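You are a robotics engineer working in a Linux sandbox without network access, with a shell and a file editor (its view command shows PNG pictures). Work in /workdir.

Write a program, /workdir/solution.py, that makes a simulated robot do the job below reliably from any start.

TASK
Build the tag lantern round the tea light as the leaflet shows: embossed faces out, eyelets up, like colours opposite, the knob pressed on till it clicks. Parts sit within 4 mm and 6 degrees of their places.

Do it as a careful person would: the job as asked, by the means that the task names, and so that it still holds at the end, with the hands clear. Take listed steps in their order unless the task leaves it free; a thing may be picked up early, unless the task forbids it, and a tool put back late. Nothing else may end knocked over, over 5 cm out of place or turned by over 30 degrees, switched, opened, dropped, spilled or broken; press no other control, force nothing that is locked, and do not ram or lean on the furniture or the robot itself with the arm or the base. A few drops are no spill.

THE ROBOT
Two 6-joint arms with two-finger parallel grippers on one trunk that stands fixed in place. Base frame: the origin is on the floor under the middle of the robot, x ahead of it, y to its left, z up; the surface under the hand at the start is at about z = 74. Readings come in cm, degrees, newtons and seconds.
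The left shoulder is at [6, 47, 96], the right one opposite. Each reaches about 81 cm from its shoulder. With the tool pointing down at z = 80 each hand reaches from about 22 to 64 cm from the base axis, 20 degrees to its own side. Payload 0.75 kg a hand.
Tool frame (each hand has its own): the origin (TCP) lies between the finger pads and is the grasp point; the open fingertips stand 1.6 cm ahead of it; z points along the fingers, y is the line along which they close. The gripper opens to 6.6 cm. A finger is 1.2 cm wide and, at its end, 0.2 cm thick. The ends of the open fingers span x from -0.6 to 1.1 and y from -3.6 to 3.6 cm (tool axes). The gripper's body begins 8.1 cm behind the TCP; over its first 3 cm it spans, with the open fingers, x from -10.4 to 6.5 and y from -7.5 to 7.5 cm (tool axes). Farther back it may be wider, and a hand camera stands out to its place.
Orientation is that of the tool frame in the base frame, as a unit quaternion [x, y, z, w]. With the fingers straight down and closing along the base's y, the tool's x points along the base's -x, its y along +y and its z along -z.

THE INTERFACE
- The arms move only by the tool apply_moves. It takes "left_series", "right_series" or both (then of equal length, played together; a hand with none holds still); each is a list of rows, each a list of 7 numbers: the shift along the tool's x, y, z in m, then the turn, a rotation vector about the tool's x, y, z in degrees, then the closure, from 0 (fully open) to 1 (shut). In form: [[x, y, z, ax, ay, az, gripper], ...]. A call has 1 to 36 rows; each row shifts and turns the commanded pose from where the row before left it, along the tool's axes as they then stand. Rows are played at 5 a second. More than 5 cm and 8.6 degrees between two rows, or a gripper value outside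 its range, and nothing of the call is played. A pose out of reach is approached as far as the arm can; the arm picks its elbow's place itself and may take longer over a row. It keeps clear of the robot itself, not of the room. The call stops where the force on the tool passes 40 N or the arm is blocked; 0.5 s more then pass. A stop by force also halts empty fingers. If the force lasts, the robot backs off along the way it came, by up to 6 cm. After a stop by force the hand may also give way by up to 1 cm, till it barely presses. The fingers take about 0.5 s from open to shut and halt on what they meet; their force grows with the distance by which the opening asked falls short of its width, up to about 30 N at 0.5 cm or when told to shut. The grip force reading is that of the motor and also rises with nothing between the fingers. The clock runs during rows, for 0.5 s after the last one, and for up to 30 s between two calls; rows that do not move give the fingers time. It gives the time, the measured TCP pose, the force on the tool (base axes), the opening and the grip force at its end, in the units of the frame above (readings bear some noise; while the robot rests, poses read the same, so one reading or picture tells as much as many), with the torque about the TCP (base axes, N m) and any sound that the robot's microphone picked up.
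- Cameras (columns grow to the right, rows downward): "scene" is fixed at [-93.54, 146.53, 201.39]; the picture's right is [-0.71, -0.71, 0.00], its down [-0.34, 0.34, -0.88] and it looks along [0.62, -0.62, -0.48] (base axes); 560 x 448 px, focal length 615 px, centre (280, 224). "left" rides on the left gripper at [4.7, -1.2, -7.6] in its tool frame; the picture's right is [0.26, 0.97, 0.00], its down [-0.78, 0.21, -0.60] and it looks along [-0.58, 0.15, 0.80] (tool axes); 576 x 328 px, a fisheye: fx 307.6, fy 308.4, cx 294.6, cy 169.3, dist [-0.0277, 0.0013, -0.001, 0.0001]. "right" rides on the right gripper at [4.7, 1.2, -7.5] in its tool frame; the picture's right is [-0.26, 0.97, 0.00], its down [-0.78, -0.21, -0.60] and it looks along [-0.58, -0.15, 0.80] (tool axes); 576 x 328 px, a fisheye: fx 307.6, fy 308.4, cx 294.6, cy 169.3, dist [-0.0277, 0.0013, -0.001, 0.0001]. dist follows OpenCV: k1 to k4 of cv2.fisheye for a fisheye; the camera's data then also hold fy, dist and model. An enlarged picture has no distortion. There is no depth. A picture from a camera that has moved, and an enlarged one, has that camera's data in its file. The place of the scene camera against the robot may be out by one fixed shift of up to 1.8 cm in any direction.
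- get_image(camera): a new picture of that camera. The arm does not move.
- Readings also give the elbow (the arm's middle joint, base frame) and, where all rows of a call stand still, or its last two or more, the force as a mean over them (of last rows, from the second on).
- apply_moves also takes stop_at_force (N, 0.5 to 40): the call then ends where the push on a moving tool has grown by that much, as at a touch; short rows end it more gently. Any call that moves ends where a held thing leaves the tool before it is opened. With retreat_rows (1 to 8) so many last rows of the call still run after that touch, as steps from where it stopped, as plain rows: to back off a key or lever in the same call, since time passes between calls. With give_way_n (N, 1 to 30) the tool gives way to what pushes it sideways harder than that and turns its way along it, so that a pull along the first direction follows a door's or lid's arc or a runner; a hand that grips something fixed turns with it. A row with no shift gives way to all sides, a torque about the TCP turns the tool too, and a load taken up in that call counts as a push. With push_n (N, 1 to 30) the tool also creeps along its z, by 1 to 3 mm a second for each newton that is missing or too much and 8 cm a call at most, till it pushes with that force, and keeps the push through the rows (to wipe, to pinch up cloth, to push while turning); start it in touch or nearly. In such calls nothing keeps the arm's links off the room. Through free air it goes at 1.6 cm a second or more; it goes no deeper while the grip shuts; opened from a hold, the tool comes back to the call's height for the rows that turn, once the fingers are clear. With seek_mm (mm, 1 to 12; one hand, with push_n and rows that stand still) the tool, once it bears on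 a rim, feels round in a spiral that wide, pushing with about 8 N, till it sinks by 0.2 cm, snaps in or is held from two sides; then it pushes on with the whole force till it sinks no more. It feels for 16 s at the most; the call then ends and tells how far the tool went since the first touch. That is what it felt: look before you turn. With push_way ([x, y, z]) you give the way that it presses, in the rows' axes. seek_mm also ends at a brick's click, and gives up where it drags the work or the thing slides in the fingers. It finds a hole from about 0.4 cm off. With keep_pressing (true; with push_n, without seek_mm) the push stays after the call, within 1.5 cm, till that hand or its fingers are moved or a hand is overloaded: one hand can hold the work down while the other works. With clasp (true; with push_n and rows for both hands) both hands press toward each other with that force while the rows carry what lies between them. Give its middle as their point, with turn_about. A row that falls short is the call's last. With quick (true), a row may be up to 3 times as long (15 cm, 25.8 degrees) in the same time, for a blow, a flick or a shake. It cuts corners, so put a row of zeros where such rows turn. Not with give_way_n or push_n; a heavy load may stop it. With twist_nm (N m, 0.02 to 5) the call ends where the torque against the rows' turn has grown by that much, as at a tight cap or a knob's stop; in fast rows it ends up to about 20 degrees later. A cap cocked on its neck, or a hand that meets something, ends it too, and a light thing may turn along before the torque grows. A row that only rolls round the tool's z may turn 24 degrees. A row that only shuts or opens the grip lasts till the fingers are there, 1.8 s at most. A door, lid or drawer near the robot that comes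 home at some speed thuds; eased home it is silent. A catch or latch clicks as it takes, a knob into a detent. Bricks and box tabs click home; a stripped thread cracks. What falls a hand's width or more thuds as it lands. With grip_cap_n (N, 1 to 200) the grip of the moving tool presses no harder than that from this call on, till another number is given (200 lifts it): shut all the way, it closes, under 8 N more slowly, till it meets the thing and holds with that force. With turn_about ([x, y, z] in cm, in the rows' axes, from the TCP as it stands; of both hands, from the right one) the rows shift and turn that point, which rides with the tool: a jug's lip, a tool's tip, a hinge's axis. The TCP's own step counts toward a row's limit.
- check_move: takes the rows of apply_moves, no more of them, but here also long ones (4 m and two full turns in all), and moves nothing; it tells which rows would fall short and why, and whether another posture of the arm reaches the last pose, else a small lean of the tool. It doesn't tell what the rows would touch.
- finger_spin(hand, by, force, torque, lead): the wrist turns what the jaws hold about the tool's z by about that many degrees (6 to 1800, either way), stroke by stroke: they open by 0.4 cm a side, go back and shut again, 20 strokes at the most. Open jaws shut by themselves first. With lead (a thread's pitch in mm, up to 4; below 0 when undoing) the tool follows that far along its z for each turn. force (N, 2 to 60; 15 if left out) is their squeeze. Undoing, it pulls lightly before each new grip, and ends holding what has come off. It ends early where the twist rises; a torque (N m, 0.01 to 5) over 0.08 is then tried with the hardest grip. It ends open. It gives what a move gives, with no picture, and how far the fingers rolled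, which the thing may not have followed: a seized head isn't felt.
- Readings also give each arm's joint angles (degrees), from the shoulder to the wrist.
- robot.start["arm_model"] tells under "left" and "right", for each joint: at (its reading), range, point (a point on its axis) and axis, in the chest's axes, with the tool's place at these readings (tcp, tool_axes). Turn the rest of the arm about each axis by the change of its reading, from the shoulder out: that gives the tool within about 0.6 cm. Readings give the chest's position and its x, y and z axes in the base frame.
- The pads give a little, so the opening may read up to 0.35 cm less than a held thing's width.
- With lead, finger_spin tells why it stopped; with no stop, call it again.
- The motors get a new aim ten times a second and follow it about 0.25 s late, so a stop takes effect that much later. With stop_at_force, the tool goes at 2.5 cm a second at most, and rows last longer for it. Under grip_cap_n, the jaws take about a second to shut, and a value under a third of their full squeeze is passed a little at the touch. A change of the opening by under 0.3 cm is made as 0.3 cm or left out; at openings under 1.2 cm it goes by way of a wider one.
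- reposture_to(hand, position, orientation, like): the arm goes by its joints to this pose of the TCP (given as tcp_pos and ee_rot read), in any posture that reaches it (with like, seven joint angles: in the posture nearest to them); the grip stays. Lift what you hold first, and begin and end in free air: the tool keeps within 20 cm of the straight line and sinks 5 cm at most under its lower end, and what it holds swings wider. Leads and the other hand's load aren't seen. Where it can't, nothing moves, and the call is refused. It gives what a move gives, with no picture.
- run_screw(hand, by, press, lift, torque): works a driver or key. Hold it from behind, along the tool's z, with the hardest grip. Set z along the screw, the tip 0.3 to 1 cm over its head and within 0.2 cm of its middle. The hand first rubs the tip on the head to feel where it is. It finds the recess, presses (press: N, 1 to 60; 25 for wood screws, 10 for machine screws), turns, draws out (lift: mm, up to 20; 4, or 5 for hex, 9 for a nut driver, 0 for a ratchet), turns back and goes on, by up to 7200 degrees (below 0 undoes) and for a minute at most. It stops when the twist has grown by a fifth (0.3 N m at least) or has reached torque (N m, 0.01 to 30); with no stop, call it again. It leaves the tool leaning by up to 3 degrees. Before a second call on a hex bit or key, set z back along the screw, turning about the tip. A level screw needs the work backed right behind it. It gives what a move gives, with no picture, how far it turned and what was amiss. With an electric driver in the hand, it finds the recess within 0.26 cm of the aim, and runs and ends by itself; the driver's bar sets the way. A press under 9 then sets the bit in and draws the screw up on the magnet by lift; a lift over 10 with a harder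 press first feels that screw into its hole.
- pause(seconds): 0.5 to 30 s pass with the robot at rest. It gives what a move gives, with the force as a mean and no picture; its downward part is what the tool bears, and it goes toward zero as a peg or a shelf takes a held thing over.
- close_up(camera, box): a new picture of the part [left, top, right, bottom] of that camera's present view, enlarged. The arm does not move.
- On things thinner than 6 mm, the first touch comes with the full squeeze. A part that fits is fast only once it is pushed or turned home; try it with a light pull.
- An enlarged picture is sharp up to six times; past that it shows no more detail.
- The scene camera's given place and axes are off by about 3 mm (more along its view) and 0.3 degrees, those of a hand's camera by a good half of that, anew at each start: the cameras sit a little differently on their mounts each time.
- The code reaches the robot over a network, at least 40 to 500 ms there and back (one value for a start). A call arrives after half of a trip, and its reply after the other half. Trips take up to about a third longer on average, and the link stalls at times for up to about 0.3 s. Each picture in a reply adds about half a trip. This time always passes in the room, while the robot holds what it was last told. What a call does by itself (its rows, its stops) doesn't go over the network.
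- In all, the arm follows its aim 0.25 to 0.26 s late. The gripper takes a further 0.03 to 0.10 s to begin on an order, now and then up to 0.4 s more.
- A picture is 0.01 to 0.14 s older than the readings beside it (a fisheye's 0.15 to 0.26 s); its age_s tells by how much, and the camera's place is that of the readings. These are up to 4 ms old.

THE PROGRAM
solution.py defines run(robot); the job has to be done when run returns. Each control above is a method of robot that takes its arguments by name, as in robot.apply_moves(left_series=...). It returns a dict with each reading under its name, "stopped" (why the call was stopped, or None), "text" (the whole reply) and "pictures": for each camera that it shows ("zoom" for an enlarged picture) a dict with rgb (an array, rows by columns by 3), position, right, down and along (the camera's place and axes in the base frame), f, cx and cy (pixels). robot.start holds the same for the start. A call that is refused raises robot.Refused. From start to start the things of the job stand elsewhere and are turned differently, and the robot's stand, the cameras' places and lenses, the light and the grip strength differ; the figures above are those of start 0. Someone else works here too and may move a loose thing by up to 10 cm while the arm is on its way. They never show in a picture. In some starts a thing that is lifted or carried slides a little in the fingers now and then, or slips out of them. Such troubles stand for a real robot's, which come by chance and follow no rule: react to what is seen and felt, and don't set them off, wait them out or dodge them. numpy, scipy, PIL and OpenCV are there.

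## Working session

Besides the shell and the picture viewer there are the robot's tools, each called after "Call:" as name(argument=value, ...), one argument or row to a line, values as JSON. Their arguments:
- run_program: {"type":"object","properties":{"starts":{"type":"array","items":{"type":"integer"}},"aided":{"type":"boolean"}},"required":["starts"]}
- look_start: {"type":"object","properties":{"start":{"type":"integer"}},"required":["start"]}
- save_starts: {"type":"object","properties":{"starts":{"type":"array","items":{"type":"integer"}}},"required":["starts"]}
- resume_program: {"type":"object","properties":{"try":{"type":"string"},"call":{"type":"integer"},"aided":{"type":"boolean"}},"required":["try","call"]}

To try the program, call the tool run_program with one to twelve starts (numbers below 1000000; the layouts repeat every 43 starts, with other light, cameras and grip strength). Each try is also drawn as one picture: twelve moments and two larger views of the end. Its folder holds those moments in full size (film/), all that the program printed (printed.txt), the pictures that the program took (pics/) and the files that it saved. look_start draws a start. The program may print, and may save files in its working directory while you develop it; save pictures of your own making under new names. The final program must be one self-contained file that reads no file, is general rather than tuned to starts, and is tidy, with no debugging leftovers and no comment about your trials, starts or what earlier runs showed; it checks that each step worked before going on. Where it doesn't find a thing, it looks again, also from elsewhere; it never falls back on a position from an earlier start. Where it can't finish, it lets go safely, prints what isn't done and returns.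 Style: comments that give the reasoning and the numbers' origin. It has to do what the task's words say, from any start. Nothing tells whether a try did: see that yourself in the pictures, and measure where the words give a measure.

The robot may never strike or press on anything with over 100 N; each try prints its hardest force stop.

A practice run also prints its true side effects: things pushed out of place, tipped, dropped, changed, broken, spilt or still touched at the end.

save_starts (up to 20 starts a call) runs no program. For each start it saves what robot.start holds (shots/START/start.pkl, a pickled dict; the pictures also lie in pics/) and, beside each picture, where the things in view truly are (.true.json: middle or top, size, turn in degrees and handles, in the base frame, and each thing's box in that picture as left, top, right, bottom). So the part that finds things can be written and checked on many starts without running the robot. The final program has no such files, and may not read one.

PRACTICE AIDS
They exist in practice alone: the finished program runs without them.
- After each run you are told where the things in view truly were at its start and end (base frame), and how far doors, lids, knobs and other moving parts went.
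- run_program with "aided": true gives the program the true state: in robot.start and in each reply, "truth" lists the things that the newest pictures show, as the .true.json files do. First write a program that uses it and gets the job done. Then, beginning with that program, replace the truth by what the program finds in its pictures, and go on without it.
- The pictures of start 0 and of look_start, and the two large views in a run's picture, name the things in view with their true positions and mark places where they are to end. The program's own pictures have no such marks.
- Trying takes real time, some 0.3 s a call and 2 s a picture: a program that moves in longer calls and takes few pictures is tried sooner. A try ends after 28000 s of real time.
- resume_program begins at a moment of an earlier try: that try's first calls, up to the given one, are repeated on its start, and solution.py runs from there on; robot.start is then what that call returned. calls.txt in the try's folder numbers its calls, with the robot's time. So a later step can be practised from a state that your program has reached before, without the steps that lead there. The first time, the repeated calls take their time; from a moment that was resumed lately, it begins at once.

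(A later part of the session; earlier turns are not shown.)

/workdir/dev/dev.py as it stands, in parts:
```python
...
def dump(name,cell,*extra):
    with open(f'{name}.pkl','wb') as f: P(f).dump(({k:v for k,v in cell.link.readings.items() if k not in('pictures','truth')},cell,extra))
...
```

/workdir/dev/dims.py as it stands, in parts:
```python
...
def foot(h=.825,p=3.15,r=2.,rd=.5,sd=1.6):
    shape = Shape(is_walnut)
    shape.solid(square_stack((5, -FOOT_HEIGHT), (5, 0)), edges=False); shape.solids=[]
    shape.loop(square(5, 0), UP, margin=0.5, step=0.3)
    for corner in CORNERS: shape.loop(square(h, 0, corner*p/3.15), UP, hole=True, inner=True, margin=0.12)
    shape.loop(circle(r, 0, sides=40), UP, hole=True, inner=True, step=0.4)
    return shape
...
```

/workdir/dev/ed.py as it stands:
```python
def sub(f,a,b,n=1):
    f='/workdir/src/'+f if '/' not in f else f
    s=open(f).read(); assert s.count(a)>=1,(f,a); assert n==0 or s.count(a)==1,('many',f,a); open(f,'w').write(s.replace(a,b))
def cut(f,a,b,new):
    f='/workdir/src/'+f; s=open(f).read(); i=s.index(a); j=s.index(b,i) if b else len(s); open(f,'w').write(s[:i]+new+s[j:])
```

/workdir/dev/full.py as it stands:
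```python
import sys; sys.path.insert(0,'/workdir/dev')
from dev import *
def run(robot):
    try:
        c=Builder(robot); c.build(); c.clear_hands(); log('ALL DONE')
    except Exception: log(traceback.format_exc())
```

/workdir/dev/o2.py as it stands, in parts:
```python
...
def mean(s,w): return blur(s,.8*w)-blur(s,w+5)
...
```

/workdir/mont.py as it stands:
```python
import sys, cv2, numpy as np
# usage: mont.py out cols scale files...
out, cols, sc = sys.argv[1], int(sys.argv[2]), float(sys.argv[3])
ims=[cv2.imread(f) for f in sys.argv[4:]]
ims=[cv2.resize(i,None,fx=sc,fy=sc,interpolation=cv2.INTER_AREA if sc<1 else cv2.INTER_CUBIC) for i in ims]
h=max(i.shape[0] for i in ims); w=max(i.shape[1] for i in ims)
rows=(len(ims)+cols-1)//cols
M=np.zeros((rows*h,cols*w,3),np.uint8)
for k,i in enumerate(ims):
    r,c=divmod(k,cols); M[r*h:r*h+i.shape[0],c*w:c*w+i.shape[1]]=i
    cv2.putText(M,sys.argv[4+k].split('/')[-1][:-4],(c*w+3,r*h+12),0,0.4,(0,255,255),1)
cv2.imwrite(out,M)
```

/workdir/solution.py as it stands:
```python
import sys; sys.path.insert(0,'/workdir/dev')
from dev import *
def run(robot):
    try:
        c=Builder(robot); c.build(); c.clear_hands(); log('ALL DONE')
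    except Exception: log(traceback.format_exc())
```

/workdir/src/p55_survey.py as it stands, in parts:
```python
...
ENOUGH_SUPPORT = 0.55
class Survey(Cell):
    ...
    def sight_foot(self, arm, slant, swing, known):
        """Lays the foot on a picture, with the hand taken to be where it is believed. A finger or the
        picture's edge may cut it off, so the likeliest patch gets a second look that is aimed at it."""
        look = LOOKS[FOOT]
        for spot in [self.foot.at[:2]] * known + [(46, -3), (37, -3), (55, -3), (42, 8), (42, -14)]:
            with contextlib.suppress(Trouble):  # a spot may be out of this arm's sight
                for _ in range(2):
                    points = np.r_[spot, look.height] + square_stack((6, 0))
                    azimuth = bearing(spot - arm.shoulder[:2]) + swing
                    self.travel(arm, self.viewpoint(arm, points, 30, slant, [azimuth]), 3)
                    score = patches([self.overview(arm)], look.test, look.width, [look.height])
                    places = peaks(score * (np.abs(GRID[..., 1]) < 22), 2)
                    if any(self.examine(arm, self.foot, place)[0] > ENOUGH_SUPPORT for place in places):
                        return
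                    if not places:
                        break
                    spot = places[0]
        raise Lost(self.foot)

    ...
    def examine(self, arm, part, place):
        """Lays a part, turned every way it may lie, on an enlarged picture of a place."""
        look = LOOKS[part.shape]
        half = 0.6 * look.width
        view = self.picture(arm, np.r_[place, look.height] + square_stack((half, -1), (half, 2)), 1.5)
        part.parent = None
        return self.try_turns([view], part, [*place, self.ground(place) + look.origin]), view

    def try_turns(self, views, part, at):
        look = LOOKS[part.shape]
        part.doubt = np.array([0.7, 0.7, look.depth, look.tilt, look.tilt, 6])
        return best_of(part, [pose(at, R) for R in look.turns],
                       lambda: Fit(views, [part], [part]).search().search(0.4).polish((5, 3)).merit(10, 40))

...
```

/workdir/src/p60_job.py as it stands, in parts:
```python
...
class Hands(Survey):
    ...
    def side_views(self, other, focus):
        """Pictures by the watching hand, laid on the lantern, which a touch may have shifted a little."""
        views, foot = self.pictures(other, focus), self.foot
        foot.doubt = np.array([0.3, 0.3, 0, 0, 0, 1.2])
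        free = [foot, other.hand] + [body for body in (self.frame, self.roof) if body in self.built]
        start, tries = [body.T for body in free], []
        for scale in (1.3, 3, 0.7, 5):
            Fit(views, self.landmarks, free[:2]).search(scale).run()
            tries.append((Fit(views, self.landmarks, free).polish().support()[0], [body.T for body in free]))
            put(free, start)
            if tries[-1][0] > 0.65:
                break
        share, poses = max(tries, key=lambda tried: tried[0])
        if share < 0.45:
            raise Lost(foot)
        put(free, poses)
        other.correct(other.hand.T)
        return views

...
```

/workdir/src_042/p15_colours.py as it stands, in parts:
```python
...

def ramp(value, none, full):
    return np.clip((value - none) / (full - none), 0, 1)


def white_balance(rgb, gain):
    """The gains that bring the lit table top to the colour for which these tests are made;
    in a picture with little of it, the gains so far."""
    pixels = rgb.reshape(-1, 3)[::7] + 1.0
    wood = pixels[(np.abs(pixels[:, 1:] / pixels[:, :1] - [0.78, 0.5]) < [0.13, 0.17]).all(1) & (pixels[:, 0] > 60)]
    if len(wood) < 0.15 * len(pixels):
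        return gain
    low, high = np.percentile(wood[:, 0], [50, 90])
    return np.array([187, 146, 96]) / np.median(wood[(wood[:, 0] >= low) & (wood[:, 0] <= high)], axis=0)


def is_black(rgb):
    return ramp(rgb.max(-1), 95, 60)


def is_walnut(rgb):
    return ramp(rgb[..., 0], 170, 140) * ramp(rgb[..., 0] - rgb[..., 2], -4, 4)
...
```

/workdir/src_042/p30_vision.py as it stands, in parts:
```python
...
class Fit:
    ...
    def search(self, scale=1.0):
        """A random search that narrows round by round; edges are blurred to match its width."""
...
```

View /workdir/j.png

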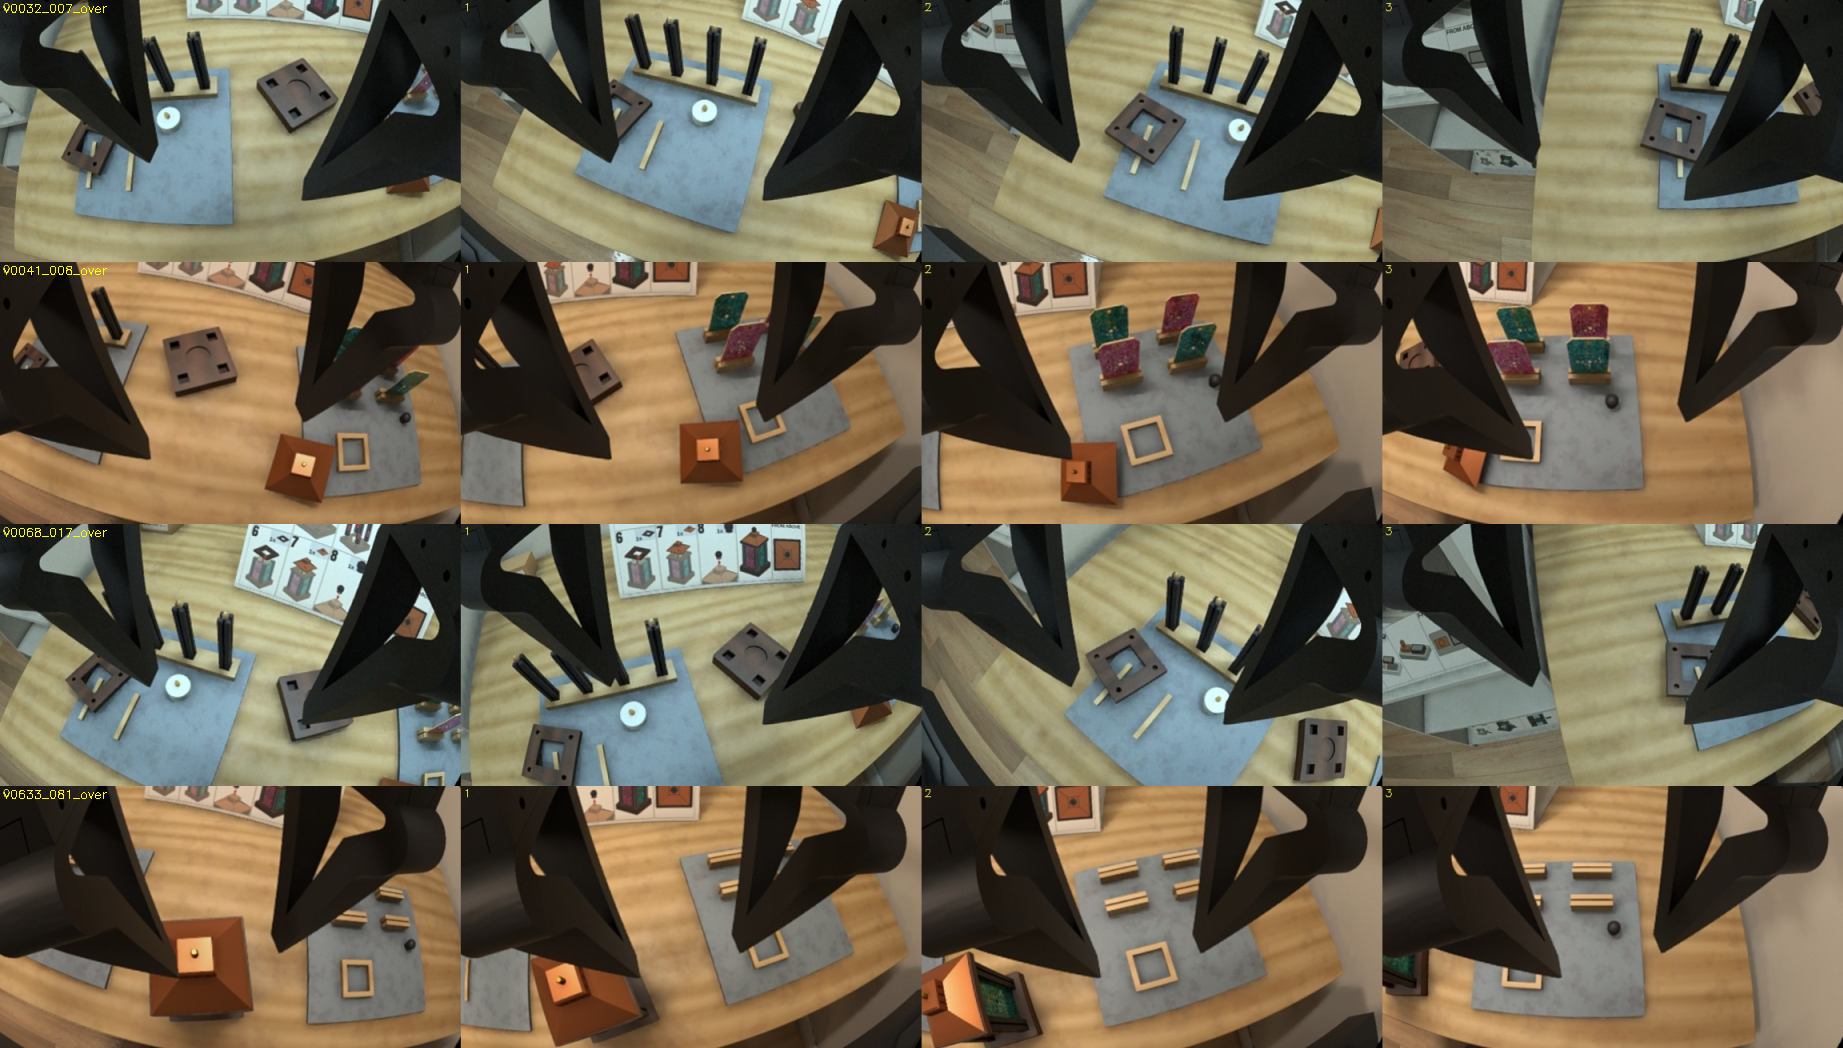

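```bash
cd /workdir; ls runs/045_start312/pics | head -12; ls runs/045_start312/pics | wc -l; ls shots | wc -l; ls -d runs/*/pics | wc -l; df -h . | tail -1; cat > dev/wb.py <<'E'
import glob,numpy as np,cv2,json,re,sys,pickle
seen={}
for d in sorted(glob.glob('/workdir/runs/*/pics'))+sorted(glob.glob('/workdir/shots/*/pics')):
    s=re.search(r'(\d+)/pics',d)[1]
    for side in ('left','right'):
        fs=sorted(glob.glob(f'{d}/*_{side}.png'))
        if len(fs)>len(seen.get((s,side),[])): seen[(s,side)]=fs
out={k:[cv2.imread(f)[...,::-1].reshape(-1,3)[::7].copy() for f in v[:12]] for k,v in seen.items()}
pickle.dump((seen,out),open('/tmp/wb.pkl','wb')); print(len(out),sum(len(v) for v in out.values()))
E
python dev/wb.py
```

```text
000_left.json
000_left.png
000_right.json
000_right.png
000_scene.json
000_scene.png
001_left.json
001_left.png
002_right.json
002_right.png
008_left.json
008_left.png
514
32
174
/dev/vda        252G   18G   64G  22% /
174 1796
```

```bash
cd /workdir; cat > dev/wb2.py <<'E'
import numpy as np,pickle
np.set_printoptions(precision=2,suppress=True)
seen,out=pickle.load(open('/tmp/wb.pkl','rb'))
def old(p,gain):
    p=p+1.0
    wood=p[(np.abs(p[:,1:]/p[:,:1]-[0.78,0.5])<[0.13,0.17]).all(1)&(p[:,0]>60)]
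    if len(wood)<0.15*len(p): return None
    lo,hi=np.percentile(wood[:,0],[50,90]); return np.median(wood[(wood[:,0]>=lo)&(wood[:,0]<=hi)],axis=0)
def new(p,gain):
    p=p+1.0; tint=np.array([0.8,0.52]); n=len(p); p=p[p[:,0]>60]
    for tol in ([0.25,0.25],[0.1,0.13]):
        wood=p[(np.abs(p[:,1:]/p[:,:1]-tint)<tol).all(1)]
        if len(wood)<0.15*n: return None
        tint=np.median(wood[:,1:]/wood[:,:1],axis=0)
    lo,hi=np.percentile(wood[:,0],[50,90]); return np.median(wood[(wood[:,0]>=lo)&(wood[:,0]<=hi)],axis=0)
rows=[]
for k,ps in out.items():
    o=[old(p,1) for p in ps]; n=[new(p,1) for p in ps]
    N=np.array([x for x in n if x is not None]); O=np.array([x for x in o if x is not None]).reshape(-1,3)
    if not len(N): print('none',k,len(ps)); continue
    t=N[:,1:]/N[:,:1]; m=np.median(t,0)
    d=max([np.abs(a/b-1).max() for a,b in zip(o,n) if a is not None and b is not None]+[0])
    rows.append((k,len(ps),len(O),len(N),m,np.abs(t-m).max(0),round(d,2),np.median(N,0)))
M=np.array([r[4] for r in rows]); print(M.mean(0),M.std(0),M.min(0),M.max(0))
for r in rows:
    if r[2]<0.8*r[1] or r[5].max()>.08 or r[6]>.06: print(*r)
E
python dev/wb2.py
```

```text
[0.79 0.53] [0.02 0.03] [0.73 0.47] [0.97 0.74]
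('201', 'left') 11 11 11 [0.79 0.53] [0.04 0.08] 0.12 [223. 175. 117.]
('312', 'left') 12 0 12 [0.97 0.74] [0.02 0.02] 0 [171.  166.  125.5]
```

```bash
cd /workdir/dev; python - <<'E'
from ed import *
cut('p15_colours.py','def white_balance(','def is_black(','''def white_balance(rgb, gain):
    """The gains that bring the lit table top to the colour for which these tests are made; in a picture
    with little of it, the gains so far. A camera's cast can shift its tint (G/R, B/R) by 0.2 or more."""
    pixels, expected = rgb.reshape(-1, 3)[::7] + 1.0, TABLE_COLOUR / gain
    tints, tint = pixels[:, 1:] / pixels[:, :1], expected[1:] / expected[0]
    for spread in (0.3, 0.13):
        is_wood = (np.abs(tints - tint) < spread).all(1) & (pixels[:, 0] > 60)
        if is_wood.mean() < 0.15:
            return gain
        tint = np.median(tints[is_wood], axis=0)
    wood = pixels[is_wood]
    low, high = np.percentile(wood[:, 0], [50, 90])
    return TABLE_COLOUR / np.median(wood[(wood[:, 0] >= low) & (wood[:, 0] <= high)], axis=0)


''')
sub('p15_colours.py','''def ramp(value, none, full):''','''TABLE_COLOUR = np.array([187, 146, 96])


def ramp(value, none, full):''')
sub('p55_survey.py','''                    if any(self.examine(arm, self.foot, place)[0] > ENOUGH_SUPPORT for place in places):
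                        return
''','''                    for place in places:
                        # The foot's edges all show, 0.9 of them or so. From a patch whose middle is 3 cm
                        # off, half of them may fit; the search is then made again from there.
                        share, view = self.examine(arm, self.foot, place)
                        if share > 0.75 or self.try_turns([view], self.foot, self.foot.at) > 0.75:
                            return
''')
E
cat > wb3.py <<'E'
from load import *
seen,out=pickle.load(open('/tmp/wb.pkl','rb'))
g={}; import glob; exec(''.join(open(f).read() for f in sorted(glob.glob('/workdir/src_042/p*.py'))),g)
for cast in ([1,1,1],[.85,1.02,1.2],[1.15,.97,.8],[.75,.75,.75],[1,1.15,1]):
    bad=[]
    for k,ps in out.items():
        a=b=np.ones(3); worst=0
        for i,p in enumerate(ps):
            P=np.repeat(p,7,0)
            A=g['white_balance'](P,a); B=white_balance((P*cast).clip(0,255),b)
            a,b=(A,B) if i==0 else (.7*a+.3*A,.7*b+.3*B)
            if i>1: worst=max(worst,np.abs(B*cast/A-1).max())
        if worst>.08: bad.append((k,round(float(worst),2)))
    print(cast,len(bad),bad[:10])
E
python wb3.py; cd ..; awk '$1>=85 && $1<=135' runs/045_start332/log.txt | cut -c1-260
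```

```text
[1, 1, 1] 3 [(('17', 'left'), 0.25), (('201', 'left'), 0.16), (('312', 'left'), 0.28)]
[0.85, 1.02, 1.2] 1 [(('312', 'left'), 0.2)]
[1.15, 0.97, 0.8] 48 [(('10', 'left'), 0.11), (('6', 'left'), 0.12), (('8', 'left'), 0.11), (('8', 'right'), 0.08), (('16', 'left'), 0.12), (('29', 'left'), 0.25), (('30', 'left'), 0.15), (('5', 'left'), 0.11), (('5', 'right'), 0.14), (('15', 'left'), 0.08)]
[0.75, 0.75, 0.75] 2 [(('201', 'left'), 0.24), (('312', 'left'), 0.29)]
[1, 1.15, 1] 3 [(('17', 'left'), 0.26), (('201', 'left'), 0.22), (('312', 'left'), 0.28)]
  85   96s   settled [-0.59  0.99  0.23] mm
  86   96s took [  0.22 139.  ] open 3.66 F [-0.6, 1.8, -1.0] tea light at [32.67 14.6  76.14] yaw -4 tilt 17.7 | err [-0.63 -0.3  -0.16] yaw 43 true tilt 18
  87   97s   touchy line miss [-0.25  0.22 -0.38  0.65  0.7  -0.08] F [-0.5, -0.6, -4.1]
  93  107s   side 0.98 foot at [35.66 -6.18 75.1 ] yaw 9 tilt 0.0 | err [-0.74 -0.48 -0.  ] yaw -1 true tilt 0
  95  109s   measure rel [0.01 0.16 0.9 ] [ 0.7  0.  -0.2] own/side 0.57/134 0.63/116 sup [0.98, 0.6] pads [-0.09  0.02 -0.07] [-0.2  0.4  0.1] tops []
  98  112s   side 0.64 foot at [35.7  -6.25 75.1 ] yaw 9 tilt 0.0 | err [-0.7  -0.55 -0.  ] yaw -1 true tilt 0
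 100  115s !! RECOVER tea light Lost("the tea light isn't where it should be") ['keep_trying:235', '<lambda>:223', 'place:260', 'insert:375', 'enter:388', 'ease_in:402', 'measure:360']
 100  115s == checkpoint rec100
 100  115s    support [  0.39 839.  ]
 102  118s   touchy line miss [-0.06  0.23 -0.25  0.4  -0.07 -0.07] F [1.8, -3.2, -4.4]
 106  124s in hand [  0.57 106.  ] [-0.15  0.06  0.04] [ 0.3  1.2 -0.2] tea light at [35.58 -5.76 80.87] yaw 9 tilt 8.3 | err [-0.72 -0.36 -0.43] yaw 44 true tilt 8
 106  124s plan left tea light pick lean 24 toward -75 x [-0.31  0.86 -0.41] seat lean 16 toward -70 x [-0.31  0.91 -0.28] [35.7  -6.25 75.7 ] tilt 0 q [ 59.  45.  71.   6.  41. -21.] [ 61.  53.  59.  -0.  51. -15.]
 113  137s   side 0.70 foot at [35.68 -6.16 75.1 ] yaw 9 tilt 0.0 | err [-0.72 -0.46 -0.  ] yaw -1 true tilt 0
 115  140s   measure rel [-0.02 -0.12  1.38] [-0.2 -0.3 -0.6] own/side 0.57/134 0.44/100 sup [0.79, 0.52] pads [-0.12  0.05 -0.03] [ 0.3  1.3 -0.2] tops []
 118  142s   side 0.98 foot at [35.77 -6.2  75.1 ] yaw 9 tilt 0.0 | err [-0.63 -0.5  -0.  ] yaw -1 true tilt 0
 120  144s   measure rel [-0.06  0.09  0.5 ] [-8.9 -0.3  0.1] own/side 0.42/134 0.68/104 sup [0.97, 0.53] pads [-0.14  0.02 -0.04] [-0.2  2.1 -0. ] tops []
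 121  145s   settled [-0.23  0.26 -0.25] mm
 122  146s   touchy line miss [ 0.09 -0.16  0.35 -0.2  -0.22 -0.01] F [-4.3, 10.9, 4.6]
 126  149s   side 0.98 foot at [35.88 -6.24 75.1 ] yaw 9 tilt 0.0 | err [-0.62 -0.44 -0.  ] yaw -1 true tilt 0
 128  151s confirm True [ 0.08 -0.04  0.08] [ 0.4  0.3 -0.7] [  0.84 198.  ] tea light at [35.98 -6.28 77.58] yaw 8 tilt 0.5 | err [-0.52 -0.38  0.08] yaw 43 true tilt 0
 128  151s == checkpoint 02
 128  151s plan left post pick lean 20 toward -17 x [-0.9   0.28 -0.34] seat lean 20 toward -81 x [-0.14  0.93 -0.34] [39.48 -8.87 74.6 ] tilt 0 q [ 40.  38.  84. -15.  39.  27.] [ 57.  63.  37.   5.  62. -30.]
 128  151s plan left post pick lean 20 toward -17 x [-0.9   0.28 -0.34] seat lean 20 toward -81 x [-0.14  0.93 -0.34] [39.48 -8.87 74.6 ] tilt 0 q [ 40.  38.  84. -15.  39.  27.] [ 57.  63.  37.   5.  62. -30.]
 135  156s   at grip [  0.87 456.  ] post at [50.24 14.47 81.46] yaw 162 tilt 0.1 | err [-0.76 -0.53 -0.04] yaw -1 true tilt 0
 135  156s   settled [-0.05 -0.44 -0.31] mm
```

```bash
cd /workdir/dev; cat > wb4.py <<'E'
from load import *
seen,out=pickle.load(open('/tmp/wb.pkl','rb'))
g={}; import glob; exec(''.join(open(f).read() for f in sorted(glob.glob('/workdir/src_042/p*.py'))),g)
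for k,cast in ((('17','left'),1),(('201','left'),1),(('29','left'),np.array([1.15,.97,.8]))):
    a=b=np.ones(3)
    for i,p in enumerate(out[k]):
        P=np.repeat(p,7,0); A=g['white_balance'](P,a); B=white_balance((P*cast).clip(0,255),b)
        a,b=(A,B) if i==0 else (.7*a+.3*A,.7*b+.3*B)
        print(k,seen[k][i][8:],(TABLE_COLOUR/A).round(),(TABLE_COLOUR/B/cast).round())
E
python wb4.py; cd ..; python mont.py j.png 4 0.8 $(ls runs/045_start332/v0100*.jpg runs/045_start332/v0095*.jpg | head -2) >/dev/null; python mont.py j.png 1 0.8 runs/045_start332/v0095*.jpg runs/045_start332/v0100*.jpg
```

```text
('17', 'left') /runs/033_start17/pics/000_left.png [172. 132.  92.] [176. 150. 124.]
('17', 'left') /runs/033_start17/pics/005_left.png [176. 138.  92.] [176. 137.  92.]
('17', 'left') /runs/033_start17/pics/009_left.png [206. 160. 107.] [199. 170. 142.]
('17', 'left') /runs/033_start17/pics/013_left.png [193. 150.  99.] [193. 150.  99.]
('17', 'left') /runs/033_start17/pics/031_left.png [191. 148.  99.] [191. 149.  99.]
('17', 'left') /runs/033_start17/pics/034_left.png [191. 148.  98.] [191. 148.  98.]
('17', 'left') /runs/033_start17/pics/036_left.png [191. 148.  98.] [192. 149.  99.]
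('201', 'left') /runs/041_start201/pics/000_left.png [177. 136.  95.] [182. 159. 134.]
('201', 'left') /runs/041_start201/pics/001_left.png [185. 142. 100.] [190. 167. 141.]
('201', 'left') /runs/041_start201/pics/009_left.png [253. 201. 136.] [252. 200. 135.]
('201', 'left') /runs/041_start201/pics/014_left.png [236. 185. 125.] [223. 191. 149.]
('201', 'left') /runs/041_start201/pics/018_left.png [225. 177. 119.] [224. 176. 119.]
('201', 'left') /runs/041_start201/pics/036_left.png [213. 166. 112.] [213. 166. 112.]
('201', 'left') /runs/041_start201/pics/039_left.png [207. 161. 108.] [207. 162. 108.]
('201', 'left') /runs/041_start201/pics/042_left.png [223. 174. 118.] [223. 174. 118.]
('201', 'left') /runs/041_start201/pics/082_left.png [225. 176. 119.] [224. 176. 119.]
('201', 'left') /runs/041_start201/pics/085_left.png [224. 175. 117.] [224. 175. 117.]
('201', 'left') /runs/041_start201/pics/088_left.png [216. 169. 115.] [215. 169. 114.]
('29', 'left') /runs/036_start29/pics/000_left.png [178. 139.  96.] [180. 153. 114.]
('29', 'left') /runs/036_start29/pics/001_left.png [164. 128.  88.] [167. 142. 105.]
('29', 'left') /runs/036_start29/pics/006_left.png [197. 158. 104.] [195. 157. 103.]
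('29', 'left') /runs/036_start29/pics/010_left.png [208. 167. 109.] [204. 165. 108.]
('29', 'left') /runs/036_start29/pics/014_left.png [202. 162. 107.] [196. 173. 142.]
('29', 'left') /runs/036_start29/pics/018_left.png [197. 158. 104.] [194. 156. 102.]
('29', 'left') /runs/036_start29/pics/036_left.png [199. 159. 105.] [198. 159. 105.]
('29', 'left') /runs/036_start29/pics/039_left.png [199. 158. 104.] [199. 158. 104.]
('29', 'left') /runs/036_start29/pics/041_left.png [190. 151. 100.] [189. 150.  99.]
('29', 'left') /runs/036_start29/pics/083_left.png [200. 160. 106.] [198. 159. 105.]
('29', 'left') /runs/036_start29/pics/085_left.png [209. 167. 111.] [212. 170. 113.]
('29', 'left') /runs/036_start29/pics/088_left.png [205. 164. 109.] [203. 162. 107.]
```

View /workdir/j.png

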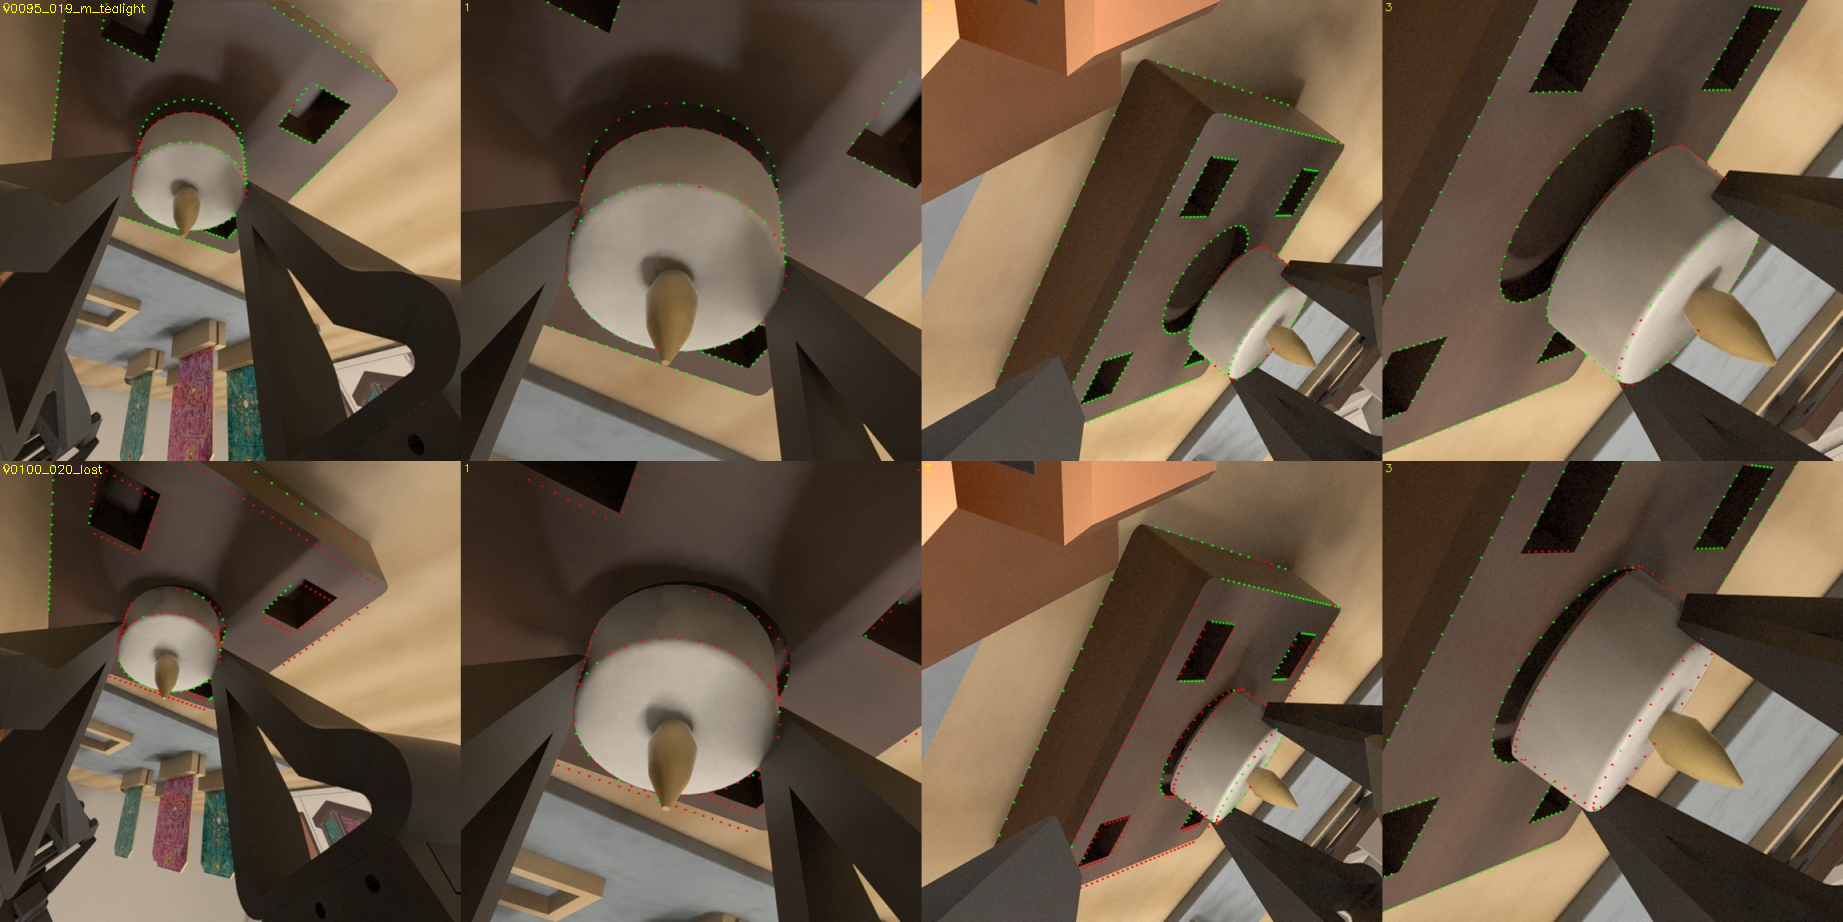

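```bash
cd /workdir/dev; python - <<'E'
from ed import *
cut('p15_colours.py','TABLE_COLOUR =','def ramp(','')
cut('p15_colours.py','def white_balance(','def is_black(','''def white_balance(rgb, gain):
    """The gains that bring the lit table top to the colour for which these tests are made; in a picture
    with little of it, the gains so far. Whatever a camera's cast, the table is the yellowest large area."""
    pixels = rgb.reshape(-1, 3)[::7] + 1.0
    tints, enough = pixels[:, 1:] / pixels[:, :1], int(0.15 * len(pixels))
    may_be = (pixels[:, 0] > 60) & (tints[:, 0] > 0.6) & (tints[:, 1] < 0.9)  # neither dark, copper nor grey
    yellowest = np.argsort(np.where(may_be, tints[:, 1], np.inf))[:enough]
    wood = pixels[may_be & (np.abs(tints - np.median(tints[yellowest], axis=0)) < 0.14).all(1)]
    if len(wood) < enough:
        return gain
    low, high = np.percentile(wood[:, 0], [50, 90])
    return np.array([187, 146, 96]) / np.median(wood[(wood[:, 0] >= low) & (wood[:, 0] <= high)], axis=0)


''')
sub('p60_job.py','tries[-1][0] > 0.65','tries[-1][0] > 0.8')
E
sed -i 's/\[1.15,.97,.8\]/[1.0,.84,.68]/' wb3.py; python wb3.py;  sed -i 's/\[1.15,.97,.8\]/[1.0,.84,.68]/; s/TABLE_COLOUR/np.array([187,146,96])/g' wb4.py; python wb4.py | head -20
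```

```text
[1, 1, 1] 1 [(('312', 'left'), 0.28)]
[0.85, 1.02, 1.2] 2 [(('10', 'left'), 0.11), (('312', 'left'), 0.2)]
[1.0, 0.84, 0.68] 1 [(('312', 'left'), 0.28)]
[0.75, 0.75, 0.75] 1 [(('312', 'left'), 0.29)]
[1, 1.15, 1] 1 [(('312', 'left'), 0.28)]
('17', 'left') /runs/033_start17/pics/000_left.png [172. 132.  92.] [174. 133.  93.]
('17', 'left') /runs/033_start17/pics/005_left.png [176. 138.  92.] [177. 138.  92.]
('17', 'left') /runs/033_start17/pics/009_left.png [206. 160. 107.] [207. 161. 107.]
('17', 'left') /runs/033_start17/pics/013_left.png [193. 150.  99.] [194. 151. 100.]
('17', 'left') /runs/033_start17/pics/031_left.png [191. 148.  99.] [191. 149.  99.]
('17', 'left') /runs/033_start17/pics/034_left.png [191. 148.  98.] [191. 148.  98.]
('17', 'left') /runs/033_start17/pics/036_left.png [191. 148.  98.] [192. 149.  99.]
('201', 'left') /runs/041_start201/pics/000_left.png [177. 136.  95.] [180. 139.  97.]
('201', 'left') /runs/041_start201/pics/001_left.png [185. 142. 100.] [188. 146. 101.]
('201', 'left') /runs/041_start201/pics/009_left.png [253. 201. 136.] [253. 201. 136.]
('201', 'left') /runs/041_start201/pics/014_left.png [236. 185. 125.] [237. 186. 125.]
('201', 'left') /runs/041_start201/pics/018_left.png [225. 177. 119.] [226. 178. 119.]
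('201', 'left') /runs/041_start201/pics/036_left.png [213. 166. 112.] [213. 167. 112.]
('201', 'left') /runs/041_start201/pics/039_left.png [207. 161. 108.] [207. 162. 108.]
('201', 'left') /runs/041_start201/pics/042_left.png [223. 174. 118.] [224. 175. 118.]
('201', 'left') /runs/041_start201/pics/082_left.png [225. 176. 119.] [225. 177. 119.]
('201', 'left') /runs/041_start201/pics/085_left.png [224. 175. 117.] [225. 176. 118.]
('201', 'left') /runs/041_start201/pics/088_left.png [216. 169. 115.] [216. 169. 115.]
('29', 'left') /runs/036_start29/pics/000_left.png [178. 139.  96.] [172. 134.  93.]
('29', 'left') /runs/036_start29/pics/001_left.png [164. 128.  88.] [159. 124.  86.]
```

```bash
cd /workdir/dev; python -c "import dev" && rm -f log.txt moves.txt; cp full.py ../solution.py; cat summ.sh
```

```text
#!/bin/bash
# summary of a run
for d in /workdir/runs/$1_start*; do echo "== $(basename $d): $(grep -c 'confirm True' $d/log.txt) in; $(tail -2 $d/log.txt | grep -v '^$' | tail -1 | cut -c1-110); measures $(grep -c ' measure ' $d/log.txt)"; grep -h "RECOVER\|confirm False\|plan NONE" $d/log.txt | cut -c1-${2:-130} | head -${3:-6}; grep -h -o "^[0-9]* .*heard: [a-z]*" $d/moves.txt | awk '{printf "%s:%s ",$1,$NF}'; echo; done
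```

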